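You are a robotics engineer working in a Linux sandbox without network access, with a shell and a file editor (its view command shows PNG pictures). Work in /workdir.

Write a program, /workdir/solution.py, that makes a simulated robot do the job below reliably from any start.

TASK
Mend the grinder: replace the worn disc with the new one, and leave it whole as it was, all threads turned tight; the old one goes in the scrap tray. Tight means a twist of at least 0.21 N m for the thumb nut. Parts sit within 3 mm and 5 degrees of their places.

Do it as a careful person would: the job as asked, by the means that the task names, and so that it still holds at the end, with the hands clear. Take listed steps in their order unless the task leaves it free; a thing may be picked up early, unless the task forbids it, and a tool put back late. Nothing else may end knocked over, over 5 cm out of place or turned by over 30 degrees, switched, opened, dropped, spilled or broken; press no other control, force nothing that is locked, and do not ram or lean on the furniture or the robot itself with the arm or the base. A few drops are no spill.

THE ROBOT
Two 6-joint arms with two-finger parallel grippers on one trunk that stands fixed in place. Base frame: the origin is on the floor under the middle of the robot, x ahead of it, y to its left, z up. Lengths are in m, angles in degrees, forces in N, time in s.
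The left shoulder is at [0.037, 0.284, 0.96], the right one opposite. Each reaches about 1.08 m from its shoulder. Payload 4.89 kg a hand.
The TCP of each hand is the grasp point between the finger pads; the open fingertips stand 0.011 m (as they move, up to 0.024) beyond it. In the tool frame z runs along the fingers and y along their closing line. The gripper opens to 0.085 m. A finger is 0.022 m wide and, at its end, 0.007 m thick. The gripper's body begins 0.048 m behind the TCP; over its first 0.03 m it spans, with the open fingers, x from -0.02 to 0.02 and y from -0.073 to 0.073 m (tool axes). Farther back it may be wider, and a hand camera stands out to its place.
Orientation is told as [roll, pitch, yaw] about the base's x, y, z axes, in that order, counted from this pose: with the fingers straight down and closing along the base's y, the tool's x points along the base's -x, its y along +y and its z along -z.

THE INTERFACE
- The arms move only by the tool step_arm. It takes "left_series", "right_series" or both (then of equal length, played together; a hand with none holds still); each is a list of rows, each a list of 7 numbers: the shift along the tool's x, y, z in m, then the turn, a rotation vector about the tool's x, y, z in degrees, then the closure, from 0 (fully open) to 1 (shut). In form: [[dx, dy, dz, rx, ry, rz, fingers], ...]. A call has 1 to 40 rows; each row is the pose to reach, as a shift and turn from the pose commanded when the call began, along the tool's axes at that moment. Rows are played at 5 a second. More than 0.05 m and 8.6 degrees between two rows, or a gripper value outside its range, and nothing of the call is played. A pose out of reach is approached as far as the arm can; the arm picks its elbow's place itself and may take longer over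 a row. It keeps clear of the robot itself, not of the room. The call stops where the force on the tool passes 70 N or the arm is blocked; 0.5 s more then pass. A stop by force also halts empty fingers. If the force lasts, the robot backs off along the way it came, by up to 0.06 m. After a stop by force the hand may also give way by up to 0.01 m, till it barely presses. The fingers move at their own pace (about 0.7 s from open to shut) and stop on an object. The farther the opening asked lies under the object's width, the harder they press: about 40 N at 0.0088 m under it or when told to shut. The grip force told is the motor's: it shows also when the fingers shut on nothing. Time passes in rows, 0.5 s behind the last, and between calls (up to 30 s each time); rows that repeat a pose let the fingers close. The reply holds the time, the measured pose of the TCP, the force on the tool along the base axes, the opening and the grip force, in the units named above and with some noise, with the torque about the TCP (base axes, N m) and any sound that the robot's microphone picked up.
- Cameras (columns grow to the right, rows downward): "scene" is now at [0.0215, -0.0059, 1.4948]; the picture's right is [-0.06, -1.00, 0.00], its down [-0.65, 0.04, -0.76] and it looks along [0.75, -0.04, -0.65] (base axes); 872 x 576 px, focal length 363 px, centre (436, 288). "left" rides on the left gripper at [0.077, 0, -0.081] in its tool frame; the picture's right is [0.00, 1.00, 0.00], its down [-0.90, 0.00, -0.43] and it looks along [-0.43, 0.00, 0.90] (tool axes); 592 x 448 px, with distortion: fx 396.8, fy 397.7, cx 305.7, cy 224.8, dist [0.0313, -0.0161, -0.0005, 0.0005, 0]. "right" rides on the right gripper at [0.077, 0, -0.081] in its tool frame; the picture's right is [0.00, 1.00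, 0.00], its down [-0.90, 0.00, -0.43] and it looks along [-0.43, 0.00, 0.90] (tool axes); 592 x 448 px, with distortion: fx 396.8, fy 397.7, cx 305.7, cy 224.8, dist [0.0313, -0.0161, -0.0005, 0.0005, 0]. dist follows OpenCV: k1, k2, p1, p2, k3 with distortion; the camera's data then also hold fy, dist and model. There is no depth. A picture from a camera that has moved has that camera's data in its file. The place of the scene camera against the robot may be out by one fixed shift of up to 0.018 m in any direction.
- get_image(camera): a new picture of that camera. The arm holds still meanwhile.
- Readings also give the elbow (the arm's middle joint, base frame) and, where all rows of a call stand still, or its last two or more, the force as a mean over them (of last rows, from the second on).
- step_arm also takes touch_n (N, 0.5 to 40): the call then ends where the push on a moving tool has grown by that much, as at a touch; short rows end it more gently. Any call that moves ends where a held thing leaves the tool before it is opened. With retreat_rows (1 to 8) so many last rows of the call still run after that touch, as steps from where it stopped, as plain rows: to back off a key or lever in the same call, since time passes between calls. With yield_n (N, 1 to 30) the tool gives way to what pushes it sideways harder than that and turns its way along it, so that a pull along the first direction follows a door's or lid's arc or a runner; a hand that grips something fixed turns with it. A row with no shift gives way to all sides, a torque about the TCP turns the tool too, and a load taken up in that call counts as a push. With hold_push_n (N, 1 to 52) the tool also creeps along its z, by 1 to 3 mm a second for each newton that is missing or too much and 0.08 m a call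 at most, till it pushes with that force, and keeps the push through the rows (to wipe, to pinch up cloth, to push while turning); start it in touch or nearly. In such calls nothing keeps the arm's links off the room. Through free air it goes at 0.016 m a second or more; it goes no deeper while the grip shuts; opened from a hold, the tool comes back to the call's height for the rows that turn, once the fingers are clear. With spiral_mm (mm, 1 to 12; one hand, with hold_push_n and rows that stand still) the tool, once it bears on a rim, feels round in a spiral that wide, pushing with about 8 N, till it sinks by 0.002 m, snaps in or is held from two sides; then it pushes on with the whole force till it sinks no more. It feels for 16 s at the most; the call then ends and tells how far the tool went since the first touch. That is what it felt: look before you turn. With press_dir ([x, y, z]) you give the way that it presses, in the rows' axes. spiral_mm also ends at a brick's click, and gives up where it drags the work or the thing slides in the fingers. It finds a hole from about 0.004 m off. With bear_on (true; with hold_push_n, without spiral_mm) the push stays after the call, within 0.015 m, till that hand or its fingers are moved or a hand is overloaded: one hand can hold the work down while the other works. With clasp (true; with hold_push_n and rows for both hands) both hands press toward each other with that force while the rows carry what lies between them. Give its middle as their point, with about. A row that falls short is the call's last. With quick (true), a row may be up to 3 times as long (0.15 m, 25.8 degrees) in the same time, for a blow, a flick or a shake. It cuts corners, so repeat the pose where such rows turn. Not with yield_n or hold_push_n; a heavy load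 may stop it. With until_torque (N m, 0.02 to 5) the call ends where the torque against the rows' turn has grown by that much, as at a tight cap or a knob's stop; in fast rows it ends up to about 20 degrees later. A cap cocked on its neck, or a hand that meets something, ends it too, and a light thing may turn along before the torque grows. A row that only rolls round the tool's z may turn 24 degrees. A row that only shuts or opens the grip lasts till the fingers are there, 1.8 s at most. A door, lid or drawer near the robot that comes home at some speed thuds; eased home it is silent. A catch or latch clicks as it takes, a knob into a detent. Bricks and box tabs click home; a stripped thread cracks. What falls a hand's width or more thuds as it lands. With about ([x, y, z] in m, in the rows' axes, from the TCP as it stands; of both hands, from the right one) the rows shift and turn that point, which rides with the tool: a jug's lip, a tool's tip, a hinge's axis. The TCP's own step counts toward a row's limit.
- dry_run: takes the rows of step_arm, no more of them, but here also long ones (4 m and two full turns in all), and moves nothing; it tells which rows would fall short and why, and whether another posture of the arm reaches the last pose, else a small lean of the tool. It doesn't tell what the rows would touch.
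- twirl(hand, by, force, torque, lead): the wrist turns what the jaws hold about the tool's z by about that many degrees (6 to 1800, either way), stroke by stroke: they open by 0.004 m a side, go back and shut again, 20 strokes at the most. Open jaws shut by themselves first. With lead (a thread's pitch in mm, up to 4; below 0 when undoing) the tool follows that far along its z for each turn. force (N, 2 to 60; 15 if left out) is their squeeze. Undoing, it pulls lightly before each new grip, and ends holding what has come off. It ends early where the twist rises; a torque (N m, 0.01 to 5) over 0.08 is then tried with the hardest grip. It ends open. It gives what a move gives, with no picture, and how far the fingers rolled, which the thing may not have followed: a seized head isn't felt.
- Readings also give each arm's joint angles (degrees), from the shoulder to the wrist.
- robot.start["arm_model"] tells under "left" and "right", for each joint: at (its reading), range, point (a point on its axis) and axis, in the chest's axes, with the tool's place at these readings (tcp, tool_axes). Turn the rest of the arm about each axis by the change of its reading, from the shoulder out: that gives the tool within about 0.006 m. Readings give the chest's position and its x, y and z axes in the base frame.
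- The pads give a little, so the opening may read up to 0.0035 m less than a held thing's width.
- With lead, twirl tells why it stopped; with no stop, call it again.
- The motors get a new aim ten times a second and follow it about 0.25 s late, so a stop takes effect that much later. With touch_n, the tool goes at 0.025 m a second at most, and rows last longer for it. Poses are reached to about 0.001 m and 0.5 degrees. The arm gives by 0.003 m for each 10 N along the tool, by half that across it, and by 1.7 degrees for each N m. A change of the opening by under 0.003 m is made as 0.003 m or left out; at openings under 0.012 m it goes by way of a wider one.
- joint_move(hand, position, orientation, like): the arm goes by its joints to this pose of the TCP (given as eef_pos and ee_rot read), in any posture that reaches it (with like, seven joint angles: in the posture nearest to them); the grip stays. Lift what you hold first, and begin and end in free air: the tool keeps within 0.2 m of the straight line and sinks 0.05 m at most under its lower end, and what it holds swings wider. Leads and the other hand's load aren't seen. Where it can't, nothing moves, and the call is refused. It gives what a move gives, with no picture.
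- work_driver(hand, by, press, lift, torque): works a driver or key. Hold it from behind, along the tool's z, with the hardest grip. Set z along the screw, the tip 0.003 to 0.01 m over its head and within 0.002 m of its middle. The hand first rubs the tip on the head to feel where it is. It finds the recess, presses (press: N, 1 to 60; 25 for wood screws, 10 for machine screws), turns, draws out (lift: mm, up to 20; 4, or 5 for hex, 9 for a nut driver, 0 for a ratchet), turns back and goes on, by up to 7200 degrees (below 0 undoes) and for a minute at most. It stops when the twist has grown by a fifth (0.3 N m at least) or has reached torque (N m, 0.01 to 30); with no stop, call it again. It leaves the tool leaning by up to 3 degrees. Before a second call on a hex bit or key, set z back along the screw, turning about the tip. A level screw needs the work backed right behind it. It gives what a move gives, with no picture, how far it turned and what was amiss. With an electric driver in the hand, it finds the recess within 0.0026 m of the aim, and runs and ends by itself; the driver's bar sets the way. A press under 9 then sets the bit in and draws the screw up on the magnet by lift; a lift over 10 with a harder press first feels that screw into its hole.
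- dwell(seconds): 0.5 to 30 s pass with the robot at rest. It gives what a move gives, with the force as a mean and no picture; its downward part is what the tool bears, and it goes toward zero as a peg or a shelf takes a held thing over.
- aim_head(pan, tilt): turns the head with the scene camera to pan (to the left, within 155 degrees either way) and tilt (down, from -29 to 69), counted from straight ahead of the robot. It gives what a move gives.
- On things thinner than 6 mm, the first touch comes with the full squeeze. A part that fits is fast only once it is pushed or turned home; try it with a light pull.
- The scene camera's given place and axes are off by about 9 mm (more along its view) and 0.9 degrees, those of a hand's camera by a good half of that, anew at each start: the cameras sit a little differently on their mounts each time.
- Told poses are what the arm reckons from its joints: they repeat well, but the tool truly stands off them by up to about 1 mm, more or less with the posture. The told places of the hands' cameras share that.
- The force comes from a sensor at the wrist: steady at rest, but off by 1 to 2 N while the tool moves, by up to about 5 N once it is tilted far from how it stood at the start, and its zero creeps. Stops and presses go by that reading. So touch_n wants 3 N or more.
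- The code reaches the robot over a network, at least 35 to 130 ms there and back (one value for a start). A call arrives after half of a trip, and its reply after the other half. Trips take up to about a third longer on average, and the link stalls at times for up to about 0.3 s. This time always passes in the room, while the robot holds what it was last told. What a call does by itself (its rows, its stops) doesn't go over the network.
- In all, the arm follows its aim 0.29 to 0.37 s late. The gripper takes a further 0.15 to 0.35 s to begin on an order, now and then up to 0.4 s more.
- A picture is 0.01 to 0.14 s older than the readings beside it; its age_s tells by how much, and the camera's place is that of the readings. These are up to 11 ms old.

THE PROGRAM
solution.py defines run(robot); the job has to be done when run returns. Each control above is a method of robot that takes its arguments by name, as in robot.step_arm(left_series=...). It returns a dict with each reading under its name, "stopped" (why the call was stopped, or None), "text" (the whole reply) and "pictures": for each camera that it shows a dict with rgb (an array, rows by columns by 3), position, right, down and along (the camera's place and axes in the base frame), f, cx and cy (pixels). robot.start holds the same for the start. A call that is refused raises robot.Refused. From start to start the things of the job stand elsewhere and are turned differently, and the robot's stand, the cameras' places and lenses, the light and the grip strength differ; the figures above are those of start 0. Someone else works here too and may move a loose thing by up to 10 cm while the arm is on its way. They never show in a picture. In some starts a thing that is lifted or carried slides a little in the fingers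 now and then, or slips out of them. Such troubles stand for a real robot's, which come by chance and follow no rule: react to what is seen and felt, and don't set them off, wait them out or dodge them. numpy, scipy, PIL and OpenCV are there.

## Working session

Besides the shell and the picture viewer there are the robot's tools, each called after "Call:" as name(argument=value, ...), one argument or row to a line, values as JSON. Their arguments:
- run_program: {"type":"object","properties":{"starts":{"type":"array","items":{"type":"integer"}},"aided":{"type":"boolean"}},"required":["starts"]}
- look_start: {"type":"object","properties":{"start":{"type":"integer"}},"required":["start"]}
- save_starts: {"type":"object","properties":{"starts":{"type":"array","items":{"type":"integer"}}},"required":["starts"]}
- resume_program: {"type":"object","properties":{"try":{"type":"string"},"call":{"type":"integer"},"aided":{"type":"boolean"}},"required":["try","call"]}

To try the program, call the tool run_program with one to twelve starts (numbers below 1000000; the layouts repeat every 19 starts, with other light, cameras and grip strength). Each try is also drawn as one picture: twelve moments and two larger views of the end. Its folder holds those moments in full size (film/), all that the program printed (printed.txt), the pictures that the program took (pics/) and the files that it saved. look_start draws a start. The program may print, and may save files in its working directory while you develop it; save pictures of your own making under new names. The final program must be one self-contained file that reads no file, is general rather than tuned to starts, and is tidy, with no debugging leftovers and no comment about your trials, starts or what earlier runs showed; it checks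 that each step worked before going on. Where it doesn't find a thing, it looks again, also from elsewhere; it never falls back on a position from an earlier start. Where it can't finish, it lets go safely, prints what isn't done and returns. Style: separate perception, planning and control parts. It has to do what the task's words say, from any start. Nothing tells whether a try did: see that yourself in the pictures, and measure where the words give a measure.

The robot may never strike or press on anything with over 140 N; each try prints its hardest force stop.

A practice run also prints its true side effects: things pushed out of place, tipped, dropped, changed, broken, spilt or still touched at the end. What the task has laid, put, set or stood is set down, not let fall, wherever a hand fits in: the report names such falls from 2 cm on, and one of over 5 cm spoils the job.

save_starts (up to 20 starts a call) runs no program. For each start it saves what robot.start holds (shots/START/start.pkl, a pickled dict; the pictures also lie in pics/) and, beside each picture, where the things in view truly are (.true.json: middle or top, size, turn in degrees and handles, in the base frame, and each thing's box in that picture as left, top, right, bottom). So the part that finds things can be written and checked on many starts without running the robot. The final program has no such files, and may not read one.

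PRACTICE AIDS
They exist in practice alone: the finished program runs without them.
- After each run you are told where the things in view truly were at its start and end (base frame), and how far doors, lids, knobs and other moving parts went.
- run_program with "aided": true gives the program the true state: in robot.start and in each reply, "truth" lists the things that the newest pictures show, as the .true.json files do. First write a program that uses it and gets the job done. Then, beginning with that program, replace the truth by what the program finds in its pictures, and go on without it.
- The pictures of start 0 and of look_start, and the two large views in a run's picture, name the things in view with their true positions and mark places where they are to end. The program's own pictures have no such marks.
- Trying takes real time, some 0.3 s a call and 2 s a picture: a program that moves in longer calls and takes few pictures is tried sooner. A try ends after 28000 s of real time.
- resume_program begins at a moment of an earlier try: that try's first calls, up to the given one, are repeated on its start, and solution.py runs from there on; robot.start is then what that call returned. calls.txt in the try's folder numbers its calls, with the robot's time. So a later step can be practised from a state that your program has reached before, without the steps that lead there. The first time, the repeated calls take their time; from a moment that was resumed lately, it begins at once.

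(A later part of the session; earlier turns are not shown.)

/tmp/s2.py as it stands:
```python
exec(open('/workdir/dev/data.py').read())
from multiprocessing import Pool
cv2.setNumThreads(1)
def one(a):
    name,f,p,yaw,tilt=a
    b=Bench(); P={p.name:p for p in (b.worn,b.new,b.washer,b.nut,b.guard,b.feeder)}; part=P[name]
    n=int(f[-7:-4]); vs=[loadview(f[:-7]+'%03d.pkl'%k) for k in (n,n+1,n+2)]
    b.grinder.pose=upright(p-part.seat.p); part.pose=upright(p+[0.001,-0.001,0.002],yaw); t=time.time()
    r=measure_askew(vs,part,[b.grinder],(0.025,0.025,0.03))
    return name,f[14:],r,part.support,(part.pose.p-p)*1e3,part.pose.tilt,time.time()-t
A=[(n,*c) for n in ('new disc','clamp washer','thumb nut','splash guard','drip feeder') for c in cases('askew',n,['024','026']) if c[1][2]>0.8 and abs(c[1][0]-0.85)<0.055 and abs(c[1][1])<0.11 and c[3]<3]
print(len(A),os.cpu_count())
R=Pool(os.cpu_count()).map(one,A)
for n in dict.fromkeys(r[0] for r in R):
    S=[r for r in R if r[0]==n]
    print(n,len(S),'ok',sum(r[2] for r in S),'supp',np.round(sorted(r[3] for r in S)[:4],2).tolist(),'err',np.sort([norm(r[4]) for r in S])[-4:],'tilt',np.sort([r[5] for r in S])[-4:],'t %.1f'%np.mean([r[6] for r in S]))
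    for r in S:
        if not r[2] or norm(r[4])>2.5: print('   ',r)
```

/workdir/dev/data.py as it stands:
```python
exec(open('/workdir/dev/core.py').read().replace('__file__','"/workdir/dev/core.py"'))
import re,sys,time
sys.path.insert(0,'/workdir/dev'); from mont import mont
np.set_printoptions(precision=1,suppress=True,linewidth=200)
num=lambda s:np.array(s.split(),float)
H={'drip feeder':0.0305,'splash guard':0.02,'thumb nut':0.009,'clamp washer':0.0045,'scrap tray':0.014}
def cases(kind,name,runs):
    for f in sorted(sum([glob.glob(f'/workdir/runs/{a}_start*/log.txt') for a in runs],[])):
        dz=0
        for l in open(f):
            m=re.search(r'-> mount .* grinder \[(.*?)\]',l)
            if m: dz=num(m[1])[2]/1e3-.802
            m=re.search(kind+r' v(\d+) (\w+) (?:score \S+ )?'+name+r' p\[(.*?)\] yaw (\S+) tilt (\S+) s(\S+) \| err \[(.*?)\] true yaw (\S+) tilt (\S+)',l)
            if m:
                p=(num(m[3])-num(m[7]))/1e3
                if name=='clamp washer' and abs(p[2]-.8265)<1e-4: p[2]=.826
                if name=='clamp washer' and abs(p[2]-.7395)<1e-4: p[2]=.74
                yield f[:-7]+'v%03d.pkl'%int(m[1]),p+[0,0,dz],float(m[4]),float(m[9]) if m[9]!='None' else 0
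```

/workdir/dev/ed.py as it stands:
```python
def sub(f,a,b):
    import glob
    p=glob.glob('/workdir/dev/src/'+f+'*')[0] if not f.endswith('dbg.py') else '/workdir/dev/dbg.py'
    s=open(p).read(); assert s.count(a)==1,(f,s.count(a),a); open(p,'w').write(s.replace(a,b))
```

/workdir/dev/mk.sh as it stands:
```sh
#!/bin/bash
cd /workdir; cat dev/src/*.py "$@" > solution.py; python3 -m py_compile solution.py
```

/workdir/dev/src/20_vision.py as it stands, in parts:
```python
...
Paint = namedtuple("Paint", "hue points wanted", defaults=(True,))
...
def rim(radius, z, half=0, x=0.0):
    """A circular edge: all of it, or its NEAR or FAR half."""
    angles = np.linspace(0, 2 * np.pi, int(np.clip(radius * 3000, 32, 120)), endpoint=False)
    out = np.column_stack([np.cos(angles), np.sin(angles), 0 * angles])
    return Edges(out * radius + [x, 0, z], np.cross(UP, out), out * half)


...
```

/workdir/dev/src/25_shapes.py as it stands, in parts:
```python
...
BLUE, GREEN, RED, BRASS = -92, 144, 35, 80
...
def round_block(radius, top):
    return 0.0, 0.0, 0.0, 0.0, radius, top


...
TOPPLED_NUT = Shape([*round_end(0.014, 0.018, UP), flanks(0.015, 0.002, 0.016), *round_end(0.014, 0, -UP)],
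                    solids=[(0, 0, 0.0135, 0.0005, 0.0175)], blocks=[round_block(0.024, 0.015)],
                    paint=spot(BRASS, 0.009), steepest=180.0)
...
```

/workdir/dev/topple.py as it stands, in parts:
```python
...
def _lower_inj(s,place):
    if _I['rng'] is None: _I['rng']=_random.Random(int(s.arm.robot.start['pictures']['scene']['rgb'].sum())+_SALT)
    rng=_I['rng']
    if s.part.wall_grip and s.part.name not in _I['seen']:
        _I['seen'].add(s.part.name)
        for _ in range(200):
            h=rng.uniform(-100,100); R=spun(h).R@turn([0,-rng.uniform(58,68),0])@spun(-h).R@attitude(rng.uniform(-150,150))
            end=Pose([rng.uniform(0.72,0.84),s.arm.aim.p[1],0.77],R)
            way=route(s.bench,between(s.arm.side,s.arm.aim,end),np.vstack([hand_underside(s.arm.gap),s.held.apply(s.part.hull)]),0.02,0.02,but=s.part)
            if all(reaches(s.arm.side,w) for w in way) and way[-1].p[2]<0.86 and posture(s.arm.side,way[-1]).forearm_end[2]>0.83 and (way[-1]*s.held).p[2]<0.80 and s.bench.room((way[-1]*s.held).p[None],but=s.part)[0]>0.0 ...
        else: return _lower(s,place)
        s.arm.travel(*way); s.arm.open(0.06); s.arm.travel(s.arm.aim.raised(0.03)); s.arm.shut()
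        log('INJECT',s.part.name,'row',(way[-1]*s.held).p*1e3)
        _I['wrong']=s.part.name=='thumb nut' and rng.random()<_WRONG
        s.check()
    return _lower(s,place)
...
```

View /tmp/m.png

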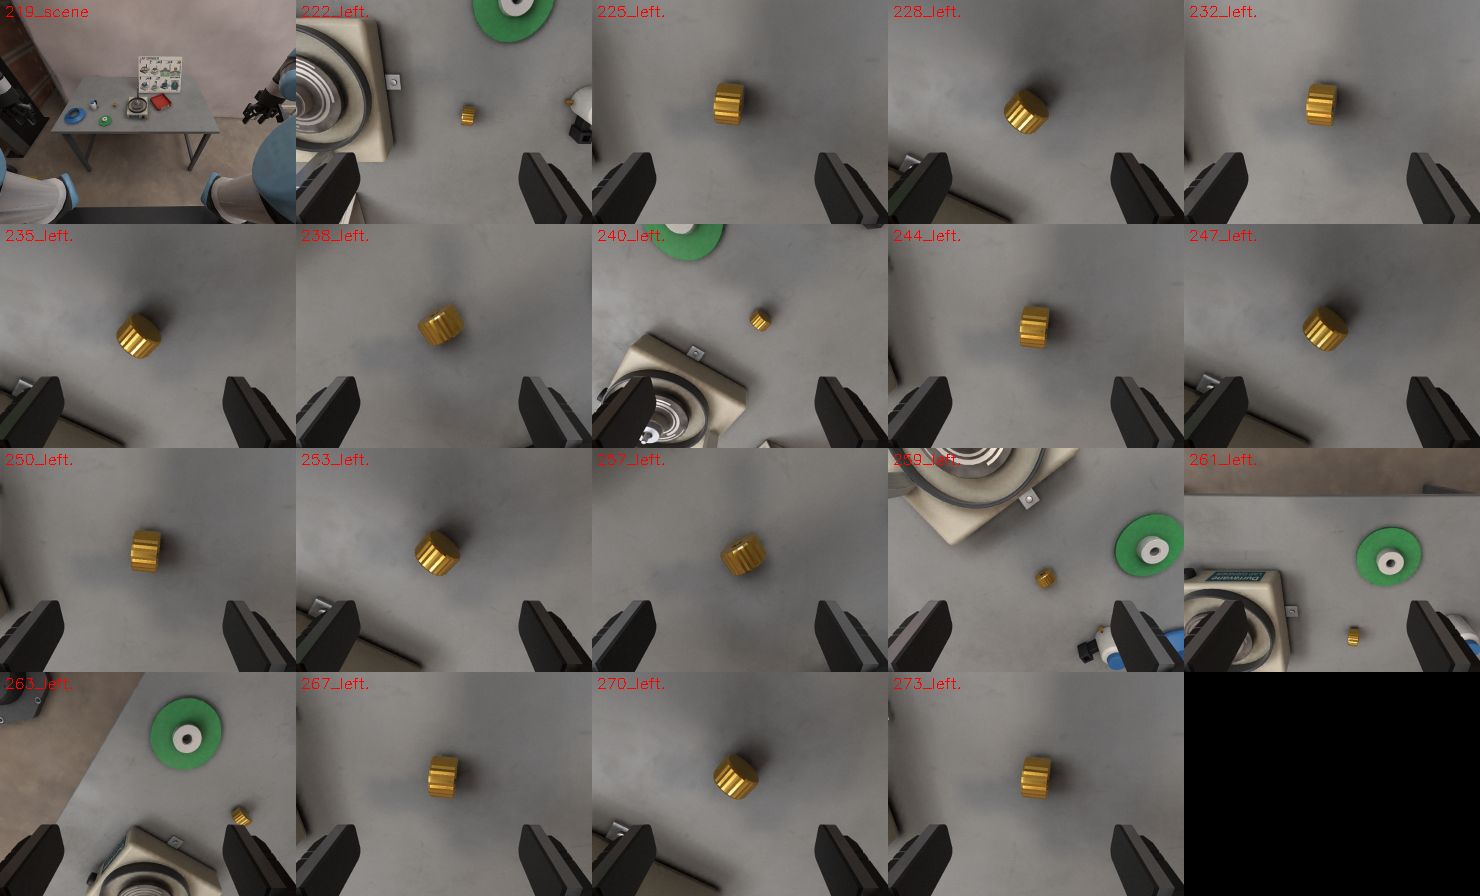

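```bash
cd /workdir && cat > /tmp/fix8.py <<'EOF'
import sys; sys.path.insert(0,'dev')
from ed import sub
sub('25', """            solids=[(0, 0, 0.0135, 0, 0.0175)], blocks=[round_block(0.015, 0.018)], toppled=TOPPLED_NUT)
""", """            solids=[(0, 0, 0.0135, 0, 0.0175)], blocks=[round_block(0.015, 0.018)],
            paint=Paint(BRASS, rim(0.01, 0.018).points[::4]), toppled=TOPPLED_NUT)
""")
EOF
python3 /tmp/fix8.py && dev/mk.sh && (time python3 /tmp/s2.py) 2>&1 | tail -15 | cut -c1-200; (time python3 /tmp/s1.py) 2>&1 | tail -22 | cut -c1-200; python3 /tmp/t4.py | cut -c1-130
```

```text
87 2
new disc 16 ok 16 supp [0.91, 0.91, 0.91, 0.92] err [0.7 0.8 0.8 1.2] tilt [0.2 0.2 0.2 0.4] t 1.6
clamp washer 16 ok 16 supp [0.73, 0.73, 0.74, 0.75] err [1.2 1.4 1.4 1.4] tilt [1.  1.1 1.2 1.3] t 2.0
thumb nut 20 ok 20 supp [0.74, 0.74, 0.75, 0.75] err [1.1 1.2 1.3 1.4] tilt [0.8 0.8 3.8 4.2] t 1.6
splash guard 20 ok 19 supp [0.0, 0.92, 0.92, 0.92] err [1.1 1.2 1.7 2.4] tilt [0.8 0.9 0.9 0.9] t 2.2
    ('splash guard', '026_start6/v072.pkl', False, 0.0, array([ 1., -1.,  2.]), 0.0, 0.2638111114501953)
drip feeder 15 ok 15 supp [0.87, 0.89, 0.91, 0.93] err [0.8 0.8 1.  1.2] tilt [2.2 2.2 2.2 2.3] t 2.1

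real	1m28.665s
user	2m40.039s
sys	0m5.511s
026_start0 (80, 81, 82) worn disc True s0.96 tilt 21.1 (array([-0.1, -0.3, -0.2]), 21) 19.9s
026_start0 (83, 84, 85) worn disc True s0.95 tilt 21.4 (array([-0.2, -0.3,  0.4]), 21) 15.3s
026_start0 (80, 81, 82) worn disc True s0.96 tilt 21.1 (array([-0.1, -0.3, -0.2]), 21) 2.4s
026_start12 (80, 81, 82) worn disc True s0.93 tilt 15.8 (array([-0.2,  0.1, -0.3]), 16) 21.8s
026_start12 (83, 84, 85) worn disc True s0.94 tilt 16.2 (array([-0.4,  0.1,  0.7]), 16) 15.4s
026_start1 (27, 28, 29) splash guard True s0.87 tilt 20.3 (array([ 0.1, -0.6, -0.3]), 20) 6.6s
026_start1 (48, 49, 50) splash guard True s0.88 tilt 20.4 (array([ 0.1, -0.5,  0.3]), 20) 2.5s
026_start6 (39, 40, 41) splash guard True s0.93 tilt 0.8 (array([-0.6,  0.1,  0.2]), 1) 6.1s
026_start6 (39, 40, 41) splash guard True s0.93 tilt 0.8 (array([-0.5,  0.1,  0.2]), 1) 2.2s
024_start5 (132, 133, 134) splash guard True s0.96 tilt 12.0 (array([ 1.6, -0.5,  1.3]), 12) 2.2s
026_start0 (101, 102, 103) worn disc False s0.25 tilt 0.0 (array([-32., 351.,   2.]), 21) 2.4s
026_start15 (84, 85, 86) worn disc False s0.55 tilt 0.0 (array([-5., 45., 45.]), 164) 21.1s
026_start16 (209, 210, 211) splash guard False s0.30 tilt 0.0 [] 7.3s

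real	2m6.422s
user	2m1.445s
sys	0m1.159s
('029_start217', (222, 240, 259)) nut True s0.92 (standing 0.48) mid [850.6 258.2 754.8] axis [-0.07, -0.99, -0.08] 6.8s[(0.0, 0.0
('029_start217', (232, 235, 238)) nut True s0.93 (standing 0.39) mid [850.1 258.3 756.9] axis [0.07, 0.99, 0.07] 5.5s[(1.0, 0.04, 
('029_start217', (250, 253, 257)) nut True s0.83 (standing 0.37) mid [850.  258.3 757.2] axis [0.08, 0.99, 0.08] 6.1s[(1.0, 0.04, 
('027_start13', (64, 65, 66)) nut True s0.72 (standing 0.72) mid [686.4 280.6 749.4] axis [0.01, -0.02, -1.0] 3.2s[(0.0, 0.9, 0.66
('027_start5', (153, 154, 155)) f True s0.83 (standing 0.00) mid [ 868.3 -459.3  764.3] axis [0.21, 0.98, -0.03] 8.9s
('027_start10', (21, 22, 23)) f True s0.84 (standing 0.00) mid [ 915.5 -132.8  762.7] axis [0.42, 0.91, -0.02] 30.9s
('026_start9', (21, 22, 28)) f True s0.74 (standing 0.43) mid [ 806.8 -231.3  766.5] axis [0.32, 0.94, 0.08] 7.5s
('026_start11', (21, 22, 26)) f True s0.83 (standing 0.51) mid [ 791.3 -192.4  763.6] axis [-0.3, 0.95, 0.07] 12.0s
('027_start5', (153, 154, 155)) nut False s0.32 (standing 0.00) mid [ 830. -450.  799.] axis [0.0, 0.0, 1.0] 4.0s
('027_start10', (21, 22, 23)) nut False s0.47 (standing 0.00) mid [ 850. -150.  799.] axis [0.0, 0.0, 1.0] 13.3s
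('029_start217', (222, 240, 259)) f False s0.00 (standing 0.00) mid [820. 150. 820.] axis [0.0, 0.0, 1.0] 4.1s
408 [(0.22, '/workdir/runs/024_start1/v078.pkl'), (0.22, '/workdir/runs/021_start13/v081.pkl'), (0.19, '/workdir/runs/026_start15/
```

```bash
cd /workdir && grep -n -B6 -A3 'v72 ' runs/026_start6/log.txt | cut -c1-190; cat /tmp/s2.py; sed -i 's/rng.uniform(58,68)/rng.uniform(*((76,84) if s.part.name=="thumb nut" else (58,68)))/' dev/topple.py; grep -n uniform dev/topple.py | cut -c1-200
```

```text
50- 215.7 #111   detect v38 False score 0.62 splash guard p[799.8  -0.5 801.7] yaw 0.2 tilt 0.0 s0.44 | err [ -9.2 -23.5  -6.3] true yaw -100.0 tilt 1 0.2s
51- 226.3 #117   askew v39 False splash guard p[799.8  -0.5 801.7] yaw 0.2 tilt 0.0 s0.30 | err [ -9.2 -23.5  -6.3] true yaw -100.0 tilt 1 3 4.5s
52- 226.3 #117 hunt splash guard
53- 491.4 #184   askew v63 False splash guard p[789.1  -0.5 852.7] yaw 0.2 tilt 0.0 s0.31 | err [-19.9 -23.5  44.7] true yaw -100.0 tilt 1 3 4.1s
54- 519.1 #191   askew v66 False splash guard p[777.4  31.9 852.7] yaw 0.2 tilt 0.0 s0.32 | err [-31.6   8.9  44.7] true yaw -100.0 tilt 1 3 4.0s
55- 533.5 #197   askew v69 False splash guard p[740.9  79.3 808.7] yaw 0.2 tilt 0.0 s0.16 | err [-68.1  56.3   0.7] true yaw -100.0 tilt 1 3 4.2s
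56: 560.2 #204   askew v72 False splash guard p[1054.2 -426.6  739.7] yaw 0.2 tilt 0.0 s0.21 | err [ 245.2 -449.6  -68.3] true yaw -100.0 tilt 1 3 3.6s
57- 560.2 #204 free_hand
exec(open('/workdir/dev/data.py').read())
from multiprocessing import Pool
cv2.setNumThreads(1)
def one(a):
    name,f,p,yaw,tilt=a
    b=Bench(); P={p.name:p for p in (b.worn,b.new,b.washer,b.nut,b.guard,b.feeder)}; part=P[name]
    n=int(f[-7:-4]); vs=[loadview(f[:-7]+'%03d.pkl'%k) for k in (n,n+1,n+2)]
    b.grinder.pose=upright(p-part.seat.p); part.pose=upright(p+[0.001,-0.001,0.002],yaw); t=time.time()
    r=measure_askew(vs,part,[b.grinder],(0.025,0.025,0.03))
    return name,f[14:],r,part.support,(part.pose.p-p)*1e3,part.pose.tilt,time.time()-t
A=[(n,*c) for n in ('new disc','clamp washer','thumb nut','splash guard','drip feeder') for c in cases('askew',n,['024','026']) if c[1][2]>0.8 and abs(c[1][0]-0.85)<0.055 and abs(c[1][1])<0.11 and c[3]<3]
print(len(A),os.cpu_count())
R=Pool(os.cpu_count()).map(one,A)
for n in dict.fromkeys(r[0] for r in R):
    S=[r for r in R if r[0]==n]
    print(n,len(S),'ok',sum(r[2] for r in S),'supp',np.round(sorted(r[3] for r in S)[:4],2).tolist(),'err',np.sort([norm(r[4]) for r in S])[-4:],'tilt',np.sort([r[5] for r in S])[-4:],'t %.1f'%np.mean([r[6] for r in S]))
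    for r in S:
        if not r[2] or norm(r[4])>2.5: print('   ',r)
14:            h=rng.uniform(-100,100); R=spun(h).R@turn([0,-rng.uniform(*((76,84) if s.part.name=="thumb nut" else (58,68))),0])@spun(-h).R@attitude(rng.uniform(-150,150))
15:            end=Pose([rng.uniform(0.72,0.84),s.arm.aim.p[1],0.77],R)
```

```bash
cd /workdir && dev/mk.sh dev/dbg.py dev/topple.py
```

```text
(no output)
```

Call:
run_program(
  starts=[2,3,4,7,8,9],
  aided=true,
)

```text
start 2: the program ran to its end; ended at 996 s after 471 calls; force stops 0; side effects: none; picture: runs/031_start2/film.png
truly, at the start (base frame, m): new disc middle [0.919, 0.297, 0.752], turned 93.0 degrees; clamp washer middle [0.85, 0.1, 0.831], turned -90.0 degrees; splash guard middle [0.85, 0.1, 0.822], turned -90.0 degrees; drip feeder middle [0.915, 0.095, 0.89], turned -90.0 degrees; thumb nut middle [0.85, 0.1, 0.844], turned -90.0 degrees; worn disc middle [0.85, 0.1, 0.814], turned -90.0 degrees; lap scrap top [0.805, -0.114, 0.744], turned -83.0 degrees
truly, at the end (base frame, m): new disc middle [0.849, 0.1, 0.814], turned 93.0 degrees; clamp washer middle [0.85, 0.1, 0.831], turned -94.0 degrees; splash guard middle [0.85, 0.1, 0.822], turned -87.0 degrees; drip feeder middle [0.915, 0.095, 0.89], turned -90.0 degrees; thumb nut middle [0.85, 0.1, 0.844], turned 20.0 degrees; worn disc middle [0.804, -0.114, 0.756], turned -90.0 degrees; lap scrap top [0.805, -0.114, 0.744], turned -83.0 degrees
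Trying again: the drip feeder isn't in the fingers.
The thumb nut took a twist of 0.47 N m.
Trying again: the drip feeder isn't in the fingers.
The grinder is whole again with the new disc, and the worn one is in the scrap tray.

start 3: the program ran to its end; ended at 1033 s after 483 calls; force stops 0; side effects: none; picture: runs/031_start3/film.png
truly, at the start (base frame, m): new disc middle [0.787, 0.329, 0.752], turned -133.0 degrees; clamp washer middle [0.8, 0.05, 0.831], turned -90.0 degrees; splash guard middle [0.8, 0.05, 0.822], turned -90.0 degrees; drip feeder middle [0.865, 0.045, 0.89], turned -90.0 degrees; thumb nut middle [0.8, 0.05, 0.844], turned -90.0 degrees; worn disc middle [0.8, 0.05, 0.814], turned -90.0 degrees; lap scrap top [0.713, -0.196, 0.744], turned -81.0 degrees; scrap tray middle [0.713, -0.196, 0.754], turned -81.0 degrees
truly, at the end (base frame, m): new disc middle [0.8, 0.05, 0.814], turned -133.0 degrees; clamp washer middle [0.8, 0.05, 0.831], turned -90.0 degrees; splash guard middle [0.801, 0.05, 0.822], turned -93.0 degrees; drip feeder middle [0.865, 0.044, 0.89], turned -90.0 degrees; thumb nut middle [0.8, 0.05, 0.844], turned 33.0 degrees; worn disc middle [0.714, -0.195, 0.756], turned -90.0 degrees; lap scrap top [0.713, -0.196, 0.744], turned -81.0 degrees
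Trying again: the drip feeder isn't in the fingers.
Trying again: the thumb nut isn't in the fingers.
The thumb nut took a twist of 0.36 N m.
The grinder is whole again with the new disc, and the worn one is in the scrap tray.

start 4: the program ran to its end; ended at 1034 s after 488 calls; force stops 0; side effects: none; picture: runs/031_start4/film.png
truly, at the start (base frame, m): new disc middle [0.824, 0.189, 0.752], turned 104.0 degrees; clamp washer middle [0.8, 0.0, 0.831], turned -90.0 degrees; splash guard middle [0.8, 0.0, 0.822], turned -90.0 degrees; drip feeder middle [0.865, -0.005, 0.89], turned -90.0 degrees; thumb nut middle [0.8, 0.0, 0.844], turned -90.0 degrees; worn disc middle [0.8, 0.0, 0.814], turned -90.0 degrees; lap scrap top [0.867, -0.197, 0.744], turned -83.0 degrees
truly, at the end (base frame, m): new disc middle [0.8, 0.0, 0.814], turned 113.0 degrees; clamp washer middle [0.8, 0.0, 0.831], turned -90.0 degrees; splash guard middle [0.8, 0.001, 0.822], turned -90.0 degrees; drip feeder middle [0.865, -0.005, 0.89], turned -90.0 degrees; thumb nut middle [0.8, 0.0, 0.844], turned 27.0 degrees; worn disc middle [0.868, -0.197, 0.756], turned -90.0 degrees; lap scrap top [0.867, -0.197, 0.744], turned -83.0 degrees
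Trying again: the drip feeder isn't in the fingers.
Trying again: the place for the drip feeder isn't clear.
The thumb nut took a twist of 0.39 N m.
The grinder is whole again with the new disc, and the worn one is in the scrap tray.

start 7: the program ran to its end; ended at 926 s after 457 calls; force stops 0; side effects: none; picture: runs/031_start7/film.png
truly, at the start (base frame, m): new disc middle [0.807, 0.124, 0.752], turned 173.0 degrees; clamp washer middle [0.8, -0.1, 0.831], turned -90.0 degrees; splash guard middle [0.8, -0.1, 0.822], turned -90.0 degrees; drip feeder middle [0.865, -0.105, 0.89], turned -90.0 degrees; thumb nut middle [0.8, -0.1, 0.844], turned -90.0 degrees; worn disc middle [0.8, -0.1, 0.814], turned -90.0 degrees; lap scrap top [0.843, -0.335, 0.744], turned -76.0 degrees
truly, at the end (base frame, m): new disc middle [0.8, -0.1, 0.814], turned 173.0 degrees; clamp washer middle [0.8, -0.1, 0.831], turned -90.0 degrees; splash guard middle [0.801, -0.099, 0.822], turned -90.0 degrees; drip feeder middle [0.865, -0.105, 0.89], turned -90.0 degrees; thumb nut middle [0.8, -0.1, 0.844], turned -19.0 degrees; worn disc middle [0.844, -0.334, 0.756], turned -74.0 degrees; lap scrap top [0.843, -0.334, 0.744], turned -76.0 degrees
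Trying again: the drip feeder isn't in the fingers.
The thumb nut took a twist of 0.37 N m.
The grinder is whole again with the new disc, and the worn one is in the scrap tray.

start 8: the program ran to its end; ended at 1307 s after 619 calls; force stops 0; side effects: none; picture: runs/031_start8/film.png
truly, at the start (base frame, m): new disc middle [0.693, 0.308, 0.752], turned 133.0 degrees; clamp washer middle [0.8, 0.05, 0.831], turned -90.0 degrees; splash guard middle [0.8, 0.05, 0.822], turned -90.0 degrees; drip feeder middle [0.865, 0.045, 0.89], turned -90.0 degrees; thumb nut middle [0.8, 0.05, 0.844], turned -90.0 degrees; worn disc middle [0.8, 0.05, 0.814], turned -90.0 degrees; lap scrap top [0.892, -0.159, 0.744], turned -63.0 degrees
truly, at the end (base frame, m): new disc middle [0.8, 0.05, 0.814], turned 133.0 degrees; clamp washer middle [0.8, 0.049, 0.831], turned -91.0 degrees; splash guard middle [0.801, 0.049, 0.822], turned -90.0 degrees; drip feeder middle [0.865, 0.045, 0.89], turned -90.0 degrees; thumb nut middle [0.8, 0.05, 0.844], turned 25.0 degrees; worn disc middle [0.893, -0.159, 0.756], turned -69.0 degrees; lap scrap top [0.892, -0.159, 0.744], turned -63.0 degrees
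Trying again: the drip feeder isn't in the fingers.
Trying again: the thumb nut isn't in the fingers.
Trying again: the thumb nut doesn't stand on its foot yet.
Trying again: the thumb nut's thread didn't take.
It can't be put back: the thumb nut is caught.
Trying again: the thumb nut's thread didn't take.
The thumb nut took a twist of 0.38 N m.
The grinder is whole again with the new disc, and the worn one is in the scrap tray.

start 9: the program ran to its end; ended at 1000 s after 477 calls; force stops 0; side effects: none; picture: runs/031_start9/film.png
truly, at the start (base frame, m): new disc middle [0.787, 0.216, 0.752], turned -92.0 degrees; clamp washer middle [0.8, 0.0, 0.831], turned -90.0 degrees; splash guard middle [0.8, 0.0, 0.822], turned -90.0 degrees; drip feeder middle [0.865, -0.005, 0.89], turned -90.0 degrees; thumb nut middle [0.8, 0.0, 0.844], turned -90.0 degrees; worn disc middle [0.8, 0.0, 0.814], turned -90.0 degrees; lap scrap top [0.787, -0.262, 0.744], turned -110.0 degrees; scrap tray middle [0.787, -0.262, 0.754], turned -110.0 degrees
truly, at the end (base frame, m): new disc middle [0.8, 0.0, 0.814], turned -93.0 degrees; clamp washer middle [0.8, 0.0, 0.831], turned -90.0 degrees; splash guard middle [0.801, 0.001, 0.822], turned -89.0 degrees; drip feeder middle [0.865, -0.005, 0.89], turned -90.0 degrees; thumb nut middle [0.8, 0.0, 0.844], turned 26.0 degrees; worn disc middle [0.787, -0.26, 0.756], turned -105.0 degrees; lap scrap top [0.787, -0.262, 0.744], turned -110.0 degrees
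Trying again: the drip feeder isn't in the fingers.
Trying again: there is no grip on the drip feeder.
Trying again: there is no grip on the drip feeder.
The thumb nut took a twist of 0.51 N m.
Trying again: the right arm was stopped on its way.
The grinder is whole again with the new disc, and the worn one is in the scrap tray.
```

```bash
cd /workdir && sed -n '/INJECT thumb/,/tighten/p' runs/031_start8/log.txt | grep -v 'TRUTH\|twist' | cut -c1-210 | head -120
```

```text
 475.4 #228 INJECT thumb nut row [820.5 353.1 788.7]
 475.4 #228   MISHAP in park the thumb nut isn't in the fingers
 475.4 #230 free_hand
 486.1 #236 hunt thumb nut
 493.8 #239   detect v69 True score 0.77 thumb nut p[837.8 389.  739.8] yaw 86.2 tilt 0.0 s0.88 0.2s
 498.6 #242   detect v70 True score 0.73 thumb nut p[837.3 388.  740. ] yaw 86.2 tilt 0.0 s0.60 0.1s
 514.1 #251   askew v71 True thumb nut p[837.  388.7 758.1] yaw 86.1 tilt 178.0 s0.82 axis -48 3 1.5s
 518.8 #253   detect v74 True score 0.46 drip feeder p[835.4 261.6 739.4] yaw 158.1 tilt 0.1 s0.80 0.2s
 518.8 #253 park thumb nut
 518.8 #253 choose thumb nut 
 536.1 #262   askew v75 True thumb nut p[836.9 388.5 757.9] yaw 86.0 tilt 178.1 s0.80 axis -43 3 1.4s
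 536.1 #262   -> left lean 150 yaw 12 goal [ 680.2 -130.6  758.8] yaw -79 WALL pick 31 set 45 part 105
 545.5 #266   detect v78 True score 0.69 thumb nut p[837.3 388.3 758.2] yaw 86.0 tilt 178.1 s0.83 0.1s
 550.0 #269   held v79 True thumb nut p[836.9 388.1 758.4] yaw 86.0 tilt 178.7 s0.82 axis -26 | err [0.  0.  0.4] true yaw -93.0 tilt 180 change [-0.2  0.  -0.1] [ 0.3  0.6 -0. ] 0.7s
 559.1 #272   held v80 True thumb nut p[ 679.7 -130.   801.7] yaw -78.8 tilt 104.6 s0.85 axis 15 | err [-0.8  0.2  0.5] true yaw 101.0 tilt 104 change [ 0. -0. -0.] [ 0.3 -0.1 -0. ] 0.8s
 561.5 #273 lower [ 680.2 -130.6  758.8]
 565.4 #274    . left [ 671.6 -133.   769.6] gap 0.028 F [1.5, -0.3, 1.0] {'touch_n': 4.0} row 17 (left hand): touch; the commanded pose now lies on the row's line, as far along as the tool  
 565.4 #274   -> high -0.2
 588.0 #285   askew v81 True thumb nut p[ 673.9 -132.2  753.9] yaw -74.1 tilt 85.6 s0.87 axis 16 | err [-0.5 -0.7 -0.4] true yaw 108.0 tilt 86 3 3.8s
 588.0 #285   MISHAP in park the thumb nut doesn't stand on its foot yet
 588.0 #287 free_hand
 602.8 #291 park thumb nut
 602.8 #291 choose thumb nut 
 627.6 #301   askew v85 True thumb nut p[ 673.9 -132.1  753.9] yaw -74.6 tilt 85.8 s0.84 axis 16 | err [-0.4 -0.7 -0.5] true yaw 108.0 tilt 86 3 3.9s
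 627.6 #301   -> left lean 70 yaw 13 goal [870.  409.5 748.3] yaw -90 WALL pick 17 set 35 part 35
 638.2 #304   detect v88 True score 0.68 thumb nut p[ 673.6 -132.   754.1] yaw -74.6 tilt 85.8 s0.89 | err [-0.8 -0.6 -0.2] true yaw 108.0 tilt 86 0.1s
 642.1 #307   held v89 True thumb nut p[ 673.9 -132.   753.9] yaw -74.8 tilt 85.8 s0.90 axis 16 | err [-0.4 -0.6 -0.5] true yaw 108.0 tilt 86 change [ 0.  -0.1  0.1] [ 0.1  0.2 -0. ] 0.7s
 651.3 #310   held v90 True thumb nut p[869.6 409.7 792.1] yaw -89.7 tilt 35.0 s0.91 axis 0 | err [-0.3 -0.3  0.5] true yaw 115.0 tilt 35 change [ 0.1 -0.1  0. ] [-0. -0. -0.] 0.0s
 652.9 #311 lower [870.  409.5 748.3]
 657.1 #312    . left [867.6 409.8 771.2] gap 0.0296 F [1.7, -0.7, 1.6] {'touch_n': 4.0} row 18 (left hand): touch; the commanded pose now lies on the row's line, as far along as the tool  
 657.1 #312   -> high 0.1
 664.2 #317   detect v91 True score 0.66 thumb nut p[865.4 407.  739.9] yaw -89.8 tilt 0.0 s0.76 | err [ 0.4  0.  -0.1] true yaw 133.0 tilt 0 0.1s
 664.2 #317 park clamp washer
 664.2 #317 choose clamp washer 
 669.9 #319   detect v92 True score 0.47 clamp washer p[800.2  49.7 825.7] yaw 0.0 tilt 0.0 s0.64 | err [ 0.2 -0.3 -0.8] true yaw -90.0 tilt 0 0.3s
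 679.4 #325   askew v93 False clamp washer p[800.2  49.7 825.7] yaw 0.0 tilt 0.0 s0.00 | err [ 0.2 -0.3 -0.8] true yaw -90.0 tilt 0 3 1.9s
 679.4 #325   -> left lean 0 yaw 0 goal [769.9 459.4 739.8] yaw 0
 687.7 #329   detect v96 True score 0.50 clamp washer p[800.2  49.5 825.9] yaw 0.0 tilt 0.0 s0.81 | err [ 0.2 -0.5 -0.6] true yaw -90.0 tilt 0 0.1s
 691.0 #332   held v97 True clamp washer p[800.1  49.7 826.1] yaw 0.3 tilt 0.1 s0.79 | err [ 0.1 -0.3 -0.4] true yaw -90.0 tilt 0 change [ 0.3 -0.2  0.2] [ 0. -0.  0.] 0.9s
 699.4 #335   held v98 True clamp washer p[770.5 459.2 785.2] yaw 0.3 tilt 0.1 s0.90 | err [ 0.5 -0.8 -0.3] true yaw -90.0 tilt 0 change [ 0.1 -0.  -0.1] [-0.  -0.1 -0. ] 0.0s
 701.0 #336 lower [769.9 459.4 739.8]
 705.1 #337    . left [769.8 459.6 765.4] gap 0.0352 F [0.5, 0.5, 1.2] {'touch_n': 4.0} row 18 (left hand): touch; the commanded pose now lies on the row's line, as far along as the tool  
 705.1 #337   -> high -0.0
 711.8 #342   detect v99 True score 0.62 clamp washer p[770.  459.3 739.7] yaw 0.2 tilt 0.0 s0.71 | err [ 0.  -0.7  0.2] true yaw -91.0 tilt 0 0.2s
 711.8 #342 scrap worn disc
 725.0 #345   detect v100 True score 0.77 scrap tray p[ 891.6 -158.7  740. ] yaw 27.1 tilt 0.1 s0.85 | err [-0.4  0.4 -0. ] true yaw -63.0 tilt 0 4.6s
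 725.0 #345 choose worn disc 
 733.8 #347   detect v101 True score 0.66 worn disc p[799.6  49.9 802.2] yaw 0.0 tilt 0.0 s0.91 | err [-0.4 -0.1  0.2] true yaw -90.0 tilt 0 0.2s
 733.8 #347   -> right lean 0 yaw -30 goal [ 891.6 -158.7  744. ] yaw 30
 739.5 #351   detect v102 True score 0.63 worn disc p[799.7  50.5 802.1] yaw 0.0 tilt 0.0 s0.92 | err [-0.3  0.5  0.1] true yaw -90.0 tilt 0 0.1s
 743.9 #354   held v103 True worn disc p[799.6  50.8 802.1] yaw 0.1 tilt 0.3 s0.84 | err [-0.5  0.8  0.1] true yaw -90.0 tilt 0 change [-0.4  0.4 -1.5] [-0.4 -0.4  0. ] 1.0s
 751.7 #357   held v104 True worn disc p[ 891.9 -157.8  803.9] yaw 29.9 tilt 0.2 s0.88 | err [-0.1  0.1 -0.1] true yaw -60.0 tilt 1 change [-0.  0.  0.] [-0.1  0.   0. ] 0.9s
 754.2 #358 lower [ 891.6 -158.7  744. ]
 759.4 #359    . right [ 893.  -158.6  778.1] gap 0.0368 F [0.5, -0.1, 0.4] {'touch_n': 4.0} row 23 (right hand): touch; the commanded pose now lies on the row's line, as far along as the tool 
 759.4 #359   -> high -0.1
 763.6 #363   detect v105 True score 0.76 scrap tray p[ 890.9 -159.   740.1] yaw 27.0 tilt 0.4 s0.86 | err [-1.2  0.   0.1] true yaw -63.0 tilt 0 3.1s
 768.5 #365   detect v106 True score 0.79 worn disc p[ 893.  -158.4  743.7] yaw 0.0 tilt 0.0 s0.97 | err [ 0.   0.6 -0.3] true yaw -69.0 tilt 0 0.1s
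 768.5 #365 mount new disc
 768.5 #365 choose new disc 
 781.7 #368   detect v107 True score 0.81 new disc p[692.7 308.  740. ] yaw 0.0 tilt 0.0 s1.00 | err [-0.3  0.   0. ] true yaw 133.0 tilt 0 0.1s
 781.7 #368   -> left lean 0 yaw 0 goal [800.1  49.4 801.8] yaw 0
 787.8 #372   detect v108 True score 0.77 new disc p[692.5 307.9 740.2] yaw 0.0 tilt 0.0 s0.97 | err [-0.5 -0.1  0.2] true yaw 133.0 tilt 0 0.1s
 792.1 #375   held v109 True new disc p[692.5 308.3 740. ] yaw 0.3 tilt 0.3 s0.93 | err [-0.5 -0.7 -0. ] true yaw 133.0 tilt 0 change [-0.9 -0.3  0.4] [ 0.  -0.3 -0. ] 0.0s
 793.3 #376 seat [800.1  49.4 801.8]
 797.9 #378   held v110 True new disc p[801.3  50.2 881.6] yaw 0.3 tilt 0.3 s0.89 | err [-0.8  0.2  0.6] true yaw 133.0 tilt 0 change [-0.1 -0.   0.1] [-0.1  0.   0. ] 0.9s
 800.4 #379 lower [800.1  49.4 801.8]
 804.8 #380    . left [802.   49.9 863.5] gap 0.0397 F [0.3, -0.1, -0.5] {'touch_n': 4.0} row 19 (left hand): touch; the commanded pose now lies on the row's line, as far along as the tool  
 804.8 #381   held v111 True new disc p[801.   49.6 831.3] yaw 0.3 tilt 0.1 s0.90 | err [-1.  -0.4  0.3] true yaw 133.0 tilt 0 change [-0.  0.  0.] [ 0.   0.2 -0. ] 0.9s
 804.8 #381   -> high 29.5
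 810.2 #382    . left [800.9  49.9 834.4] gap 0.0397 F [0.1, 0.3, 0.9] {'hold_push_n': 6, 'spiral_mm': 4} row 5 (left hand): it sank and bears again, or is held from two sides; the commanded pose is now th ['th
 810.2 #382   -> new disc p[799.8  49.6 802.2] yaw 0.1 tilt 0.2 s0.90 | err [ -2.2  -0.4 -28.8] true yaw 133.0 tilt 0
 812.7 #384 sits_in_place new disc left
 821.9 #390   askew v112 True new disc p[800.5  49.7 801.7] yaw 0.1 tilt 0.3 s0.93 | err [ 0.4 -0.4 -0.3] true yaw 133.0 tilt 0 3 1.7s
 821.9 #390   -> True off [ 0.4  0.2 -0.1]
 821.9 #390 mount clamp washer
 821.9 #390 choose clamp washer 
 831.7 #393   detect v115 True score 0.63 clamp washer p[770.  459.1 739.5] yaw 0.2 tilt 0.0 s0.76 | err [ 0.  -0.9 -0. ] true yaw -91.0 tilt 0 0.3s
 831.7 #393   -> left lean 0 yaw 0 goal [800.1  49.4 825.8] yaw 0
 838.3 #397   detect v116 True score 0.55 clamp washer p[770.3 459.  739.6] yaw 0.2 tilt 0.0 s0.82 | err [ 0.3 -1.   0.1] true yaw -91.0 tilt 0 0.1s
 841.9 #400   held v117 True clamp washer p[770.3 458.4 739.8] yaw 0.0 tilt 0.2 s0.93 | err [ 0.3 -0.6 -0.7] true yaw -91.0 tilt 0 change [-0.  -0.2  0.1] [ 0.1  0.3 -0. ] 0.0s
 843.3 #401 seat [800.1  49.4 825.8]
 849.1 #403   held v118 True clamp washer p[799.3  48.8 881.5] yaw 0.1 tilt 0.1 s0.94 | err [ 0.3 -0.2 -0. ] true yaw -91.0 tilt 0 change [ 0.  -0.   0.1] [ 0.  -0.2 -0. ] 0.0s
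 850.7 #404 lower [800.1  49.4 825.8]
 855.6 #405    . left [799.8  49.3 851.5] gap 0.0352 F [0.3, 0.5, 1.1] {'touch_n': 4.0} row 22 (left hand): touch; the commanded pose now lies on the row's line, as far along as the tool  
 855.6 #405   -> high 0.1
 855.6 #405   -> clamp washer p[799.9  49.1 825.9] yaw -0.1 tilt 0.2 s0.94 | err [  0.9   0.1 -55.6] true yaw -91.0 tilt 0
 857.9 #407 sits_in_place clamp washer left
 867.0 #413   askew v119 True clamp washer p[799.9  49.  826.4] yaw -0.1 tilt 0.6 s0.68 | err [-0.1 -0.  -0.1] true yaw -91.0 tilt 0 3 1.7s
 867.0 #413   -> True off [-0.3 -0.5  0.6]
 867.0 #413 screw_on
 867.0 #413 choose thumb nut 
 876.0 #416   detect v122 True score 0.72 thumb nut p[865.5 407.  740. ] yaw -89.8 tilt 0.0 s0.90 | err [ 0.5 -0.  -0. ] true yaw 133.0 tilt 0 0.1s
 876.0 #416   -> left lean 0 yaw 0 goal [800.1  49.4 843.2] yaw 0
 882.2 #420   detect v123 True score 0.68 thumb nut p[865.4 407.2 739.9] yaw -89.8 tilt 0.0 s0.88 | err [ 0.4  0.2 -0.1] true yaw 133.0 tilt 0 0.1s
 885.8 #423   held v124 True thumb nut p[865.2 406.3 740.3] yaw -89.7 tilt 0.2 s1.00 | err [ 0.2 -0.7  0.3] true yaw 132.0 tilt 0 change [0.2 0.  0.1] [-0.  -0.2  0. ] 0.0s
 887.0 #424 seat [800.1  49.4 843.2]
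 892.4 #426   held v125 True thumb nut p[800.2  49.  881.7] yaw 0.2 tilt 0.5 s0.98 | err [ 0.1  0.  -0.3] true yaw -138.0 tilt 0 change [ 0.1  0.1 -0.2] [-0.2 -0.5 -0. ] 0.0s
 894.0 #427 lower [800.1  49.4 843.2]
 897.7 #428    . left [800.   49.5 869.6] gap 0.0301 F [0.5, 0.5, 1.0] {'touch_n': 4.0} row 16 (left hand): touch; the commanded pose now lies on the row's line, as far along as the tool  
 897.7 #428   -> high -0.4
 897.7 #428   -> thumb nut p[800.1  49.7 842.8] yaw 0.1 tilt 0.2 s0.98 | err [  0.1   0.7 -39.2] true yaw -138.0 tilt 0
 906.1 #430   MISHAP in screw_on the thumb nut's thread didn't take
 906.1 #432 free_hand
 906.1 #432 put_back
 907.5 #433    . left [800.   49.8 869.7] gap 0.0301 F [0.7, 0.4, -1.2] {'touch_n': 12.0} row 3 (left hand): touch; the commanded pose now lies on the row's line, as far along as the tool g 
 908.5 #434    . left [799.9  49.8 869.7] gap 0.0301 F [0.7, 0.3, 1.0] {'touch_n': 4.0} row 2 (left hand): touch; the commanded pose now lies on the row's line, as far along as the tool g 
 922.0 #440 screw_on
 922.0 #440 choose thumb nut 
 930.1 #442   detect v127 True score 0.76 thumb nut p[799.3  49.5 842.8] yaw 112.2 tilt 0.3 s0.84 | err [-0.7 -0.6  0.8] true yaw -26.0 tilt 0 0.1s
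 930.1 #442   -> left lean 0 yaw -0 goal [800.1  49.4 843.2] yaw -158
 933.7 #445   detect v128 True score 0.72 thumb nut p[799.8  49.5 841.8] yaw 112.2 tilt 0.3 s0.78 | err [-0.2 -0.5 -0.2] true yaw -26.0 tilt 0 0.1s
 941.1 #450   regrip thumb nut p[800.7  50.1 842.1] yaw -161.3 tilt 0.2 s0.98 | err [0.7 0.1 0.1] true yaw -26.0 tilt 0 zero 0.03
 947.6 #454   held v130 True thumb nut p[800.6  49.3 848.7] yaw -16.8 tilt 0.7 s0.96 | err [-0.5  0.3  0.7] true yaw 118.0 tilt 0 change [ 0.3 -0.2 -0. ] [ 0.1 -0.8 -0. ] 0.0s
 948.9 #455 seat [800.1  49.4 843.2]
 953.8 #457   held v131 True thumb nut p[800.6  49.2 881. ] yaw -157.6 tilt 0.4 s1.00 | err [-0.5  0.2 -0. ] true yaw -22.0 tilt 1 change [ 0.4 -0.  -0.9] [0.  0.5 0. ] 0.0s
 955.4 #458 lower [800.1  49.4 843.2]
 959.0 #459    . left [801.1  49.3 872.3] gap 0.0304 F [-0.4, 0.6, 0.5] {'touch_n': 4.0} row 15 (left hand): touch; the commanded pose now lies on the row's line, as far along as the tool  
 959.0 #459   -> high 1.5
 959.0 #459   -> thumb nut p[800.7  49.5 844.7] yaw -157.7 tilt 0.4 s1.00 | err [ -0.4   0.5 -36.3] true yaw -22.0 tilt 1
 961.2 #461   MISHAP in screw_on the thumb nut's thread didn't take
```

```bash
cd /workdir && sed -n '/INJECT drip/,/park splash/p' runs/031_start9/log.txt | grep -v 'twist' | cut -c1-230 | head -70; grep -n -B8 -A8 'MISHAP.*stopped' runs/031_start9/log.txt | cut -c1-260
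```

```text
 103.8 #53 INJECT drip feeder row [ 755.3 -438.7  795.7]
 103.8 #53   MISHAP in park the drip feeder isn't in the fingers
 103.8 #54    TRUTH scene new disc [787, 216, 752] y-92.0 t0; clamp washer [800, 0, 831] y-90.0 t0; splash guard [800, 0, 822] y-90.0 t0; drip feeder [710, -457, 775] y-111.0 t90; thumb nut [800, 0, 844] y-90.0 t0; worn disc [800,
 103.8 #55    TRUTH right new disc [787, 216, 752] y-92.0 t0; clamp washer [800, 0, 831] y-90.0 t0; splash guard [800, 0, 822] y-90.0 t0; drip feeder [710, -457, 775] y-111.0 t90; thumb nut [800, 0, 844] y-90.0 t0; worn disc [800,
 103.8 #55 free_hand
 113.8 #61 hunt drip feeder
 120.4 #64   detect v22 False score 0.24 drip feeder p[ 765.5 -390.3  740.6] yaw -76.3 tilt 0.0 s0.00 | err [55.3 46.6 -3.9] true yaw -111.0 tilt 90 0.2s
 123.5 #66   detect v23 False score 0.22 drip feeder p[ 765.5 -390.3  740.6] yaw -76.3 tilt 0.0 s0.00 | err [55.3 46.6 -3.9] true yaw -111.0 tilt 90 0.2s
 128.0 #68   detect v24 False score 0.24 drip feeder p[ 765.5 -390.3  740.6] yaw -76.3 tilt 0.0 s0.00 | err [55.3 46.6 -3.9] true yaw -111.0 tilt 90 0.2s
 128.0 #68   askew v22 True drip feeder p[ 743.7 -453.3  762.6] yaw -111.9 tilt 90.3 s0.80 axis 158 | err [-1.6 -2.5 -5.3] true yaw -111.0 tilt 90 3 4.8s
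 144.8 #74   askew v25 True drip feeder p[ 744.5 -453.2  762.6] yaw -112.1 tilt 90.5 s0.88 axis 158 | err [-0.8 -2.4 -5.5] true yaw -111.0 tilt 90 3 4.0s
 144.8 #74 park drip feeder
 144.8 #74 choose drip feeder 
 160.4 #80   askew v28 True drip feeder p[ 744.7 -453.1  762.5] yaw -112.1 tilt 90.4 s0.82 axis 158 | err [-0.6 -2.3 -5.6] true yaw -111.0 tilt 90 3 4.3s
 160.4 #80   -> None
 160.4 #80   MISHAP in park there is no grip on the drip feeder
 160.4 #81    TRUTH scene new disc [787, 216, 752] y-92.0 t0; clamp washer [800, 0, 831] y-90.0 t0; splash guard [800, 0, 822] y-90.0 t0; drip feeder [710, -457, 775] y-111.0 t90; thumb nut [800, 0, 844] y-90.0 t0; worn disc [800,
 160.4 #82    TRUTH right new disc [787, 216, 752] y-92.0 t0; clamp washer [800, 0, 831] y-90.0 t0; splash guard [800, 0, 822] y-90.0 t0; drip feeder [710, -457, 775] y-111.0 t90; thumb nut [800, 0, 844] y-90.0 t0; worn disc [800,
 160.4 #82 free_hand
 170.6 #85 park drip feeder
 170.6 #85 choose drip feeder 
 183.6 #91   askew v32 True drip feeder p[ 744.3 -453.1  762.6] yaw -112.0 tilt 90.4 s0.87 axis 158 | err [-1.  -2.3 -5.5] true yaw -111.0 tilt 90 3 3.8s
 183.6 #91   -> None
 183.6 #91   MISHAP in park there is no grip on the drip feeder
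 183.6 #92    TRUTH scene new disc [787, 216, 752] y-92.0 t0; clamp washer [800, 0, 831] y-90.0 t0; splash guard [800, 0, 822] y-90.0 t0; drip feeder [710, -457, 775] y-111.0 t90; thumb nut [800, 0, 844] y-90.0 t0; worn disc [800,
 183.6 #93    TRUTH right new disc [787, 216, 752] y-92.0 t0; clamp washer [800, 0, 831] y-90.0 t0; splash guard [800, 0, 822] y-90.0 t0; drip feeder [710, -457, 775] y-111.0 t90; thumb nut [800, 0, 844] y-90.0 t0; worn disc [800,
 183.6 #93 free_hand
 193.3 #96 park drip feeder
 193.3 #96 choose drip feeder 
 207.0 #102   askew v36 True drip feeder p[ 744.3 -453.1  762.8] yaw -112.1 tilt 90.4 s0.87 axis 158 | err [-1.  -2.2 -5.3] true yaw -111.0 tilt 90 3 4.1s
 207.0 #102   -> right lean 60 yaw -27 goal [ 677.1 -569.5  748.5] yaw 148 WALL pick 32 set 40 part 20
 218.4 #106   detect v39 True score 0.58 drip feeder p[ 742.7 -452.5  763.8] yaw -112.1 tilt 90.4 s0.80 | err [-2.6 -1.7 -4.2] true yaw -111.0 tilt 90 0.1s
 223.2 #109   held v40 True drip feeder p[ 743.2 -451.8  763.4] yaw -111.5 tilt 89.9 s0.83 axis 158 | err [-3.  -1.  -4.4] true yaw -111.0 tilt 90 change [-0.1  0.9  1.2] [-0.3  0.4 -0. ] 0.9s
 230.4 #112   held v41 True drip feeder p[ 677.5 -569.7  795.4] yaw 148.4 tilt 19.9 s0.77 axis 15 | err [ 3.7  4.2 -0.4] true yaw 79.0 tilt 20 change [-0.1 -0.1 -0.4] [ 0.  -0.1  0. ] 0.9s
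 232.8 #113 lower [ 677.1 -569.5  748.5]
 237.1 #114    . right [ 681.8 -568.   797.4] gap 0.0452 F [1.2, 0.4, 0.4] {'touch_n': 4.0} row 18 (right hand): touch; the commanded pose now lies on the row's line, as far along as the tool 
 237.1 #114   -> high 0.3
 246.4 #118   detect v42 True score 0.59 drip feeder p[ 675.6 -570.6  740.3] yaw 175.8 tilt 0.1 s0.90 | err [-0.5  0.9 -0.3] true yaw 86.0 tilt 0 0.2s
 246.4 #118 park splash guard
203- 933.0 #453 lower [845.9   0.  859.5]
204- 936.0 #454    . right [893.6   1.7 919.9] gap 0.02 F [-0.9, 0.5, 1.6] {'touch_n': 4.0} row 12 (right hand): touch; the commanded pose now lies on the row's line, as far along as the tool 
205- 936.0 #455   held v130 True drip feeder p[841.5   2.  888.2] yaw -0.0 tilt 2.4 s0.92 | err [-0.8 -0.1 -0.2] true yaw -90.0 tilt 3 change [-2.8 -0.   0.6] [-0.   2.6  0. ] 0.0s
206- 936.0 #455   -> high 28.7
207- 942.7 #456    . right [896.6   0.1 893.7] gap 0.02 F [-0.1, 0.2, 1.0] {'hold_push_n': 6, 'spiral_mm': 4} row 5 (right hand): it sank and bears again, or is held from two sides; the commanded pose is now t ['the right tool went since the first touch: [0.00
208- 942.7 #456   -> drip feeder p[845.1   0.4 860.8] yaw -0.1 tilt 1.2 s0.92 | err [  2.3  -1.6 -27.1] true yaw -90.0 tilt 3
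209- 945.1 #458 sits_in_place drip feeder right
210- 946.0 #459    . right [895.6  -0.5 954.4] gap 0.04 F [0.4, 0.0, 1.1] {}  ['right hand out of reach, approached as far as the arm can: row 1 (row 1: joint 3 at its end (1 is at the shoulder); short by 0.011 m and 0.0 degrees)']
211: 946.0 #459   MISHAP in sits_in_place the right arm was stopped on its way
212: 946.0 #459   MISHAP in mount the right arm was stopped on its way
213- 946.0 #460    TRUTH scene new disc [800, 0, 814] y-93.0 t0; clamp washer [800, 0, 831] y-90.0 t0; splash guard [801, 1, 822] y-89.0 t0; drip feeder [865, -5, 890] y-90.0 t2; thumb nut [800, 0, 844] y26.0 t0; scrap tray [787, -262, 754] y-110.0 t0; leaflet
214- 946.0 #461    TRUTH right new disc [800, 0, 814] y-93.0 t0; clamp washer [800, 0, 831] y-90.0 t0; splash guard [801, 1, 822] y-89.0 t0; drip feeder [865, -5, 890] y-90.0 t2; thumb nut [800, 0, 844] y26.0 t0; scrap tray [787, -262, 754] y-110.0 t0; leaflet
215- 946.0 #461 free_hand
216- 956.6 #465 mount drip feeder
217- 956.6 #465 sits_in_place drip feeder left
218- 971.8 #471   askew v132 True drip feeder p[846.9  -0.4 858.2] yaw -0.3 tilt 2.2 s0.95 | err [ 0.2 -0.5 -0.5] true yaw -90.0 tilt 2 3 1.9s
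219- 971.8 #471   -> True off [0.6 0.4 0.2]
220- 988.3 #474   detect v135 True score 0.79 scrap tray p[ 786.8 -261.2  739.7] yaw -20.7 tilt 0.1 s0.69 | err [-0.2  0.8 -0.3] true yaw -110.0 tilt 0 3.1s
```

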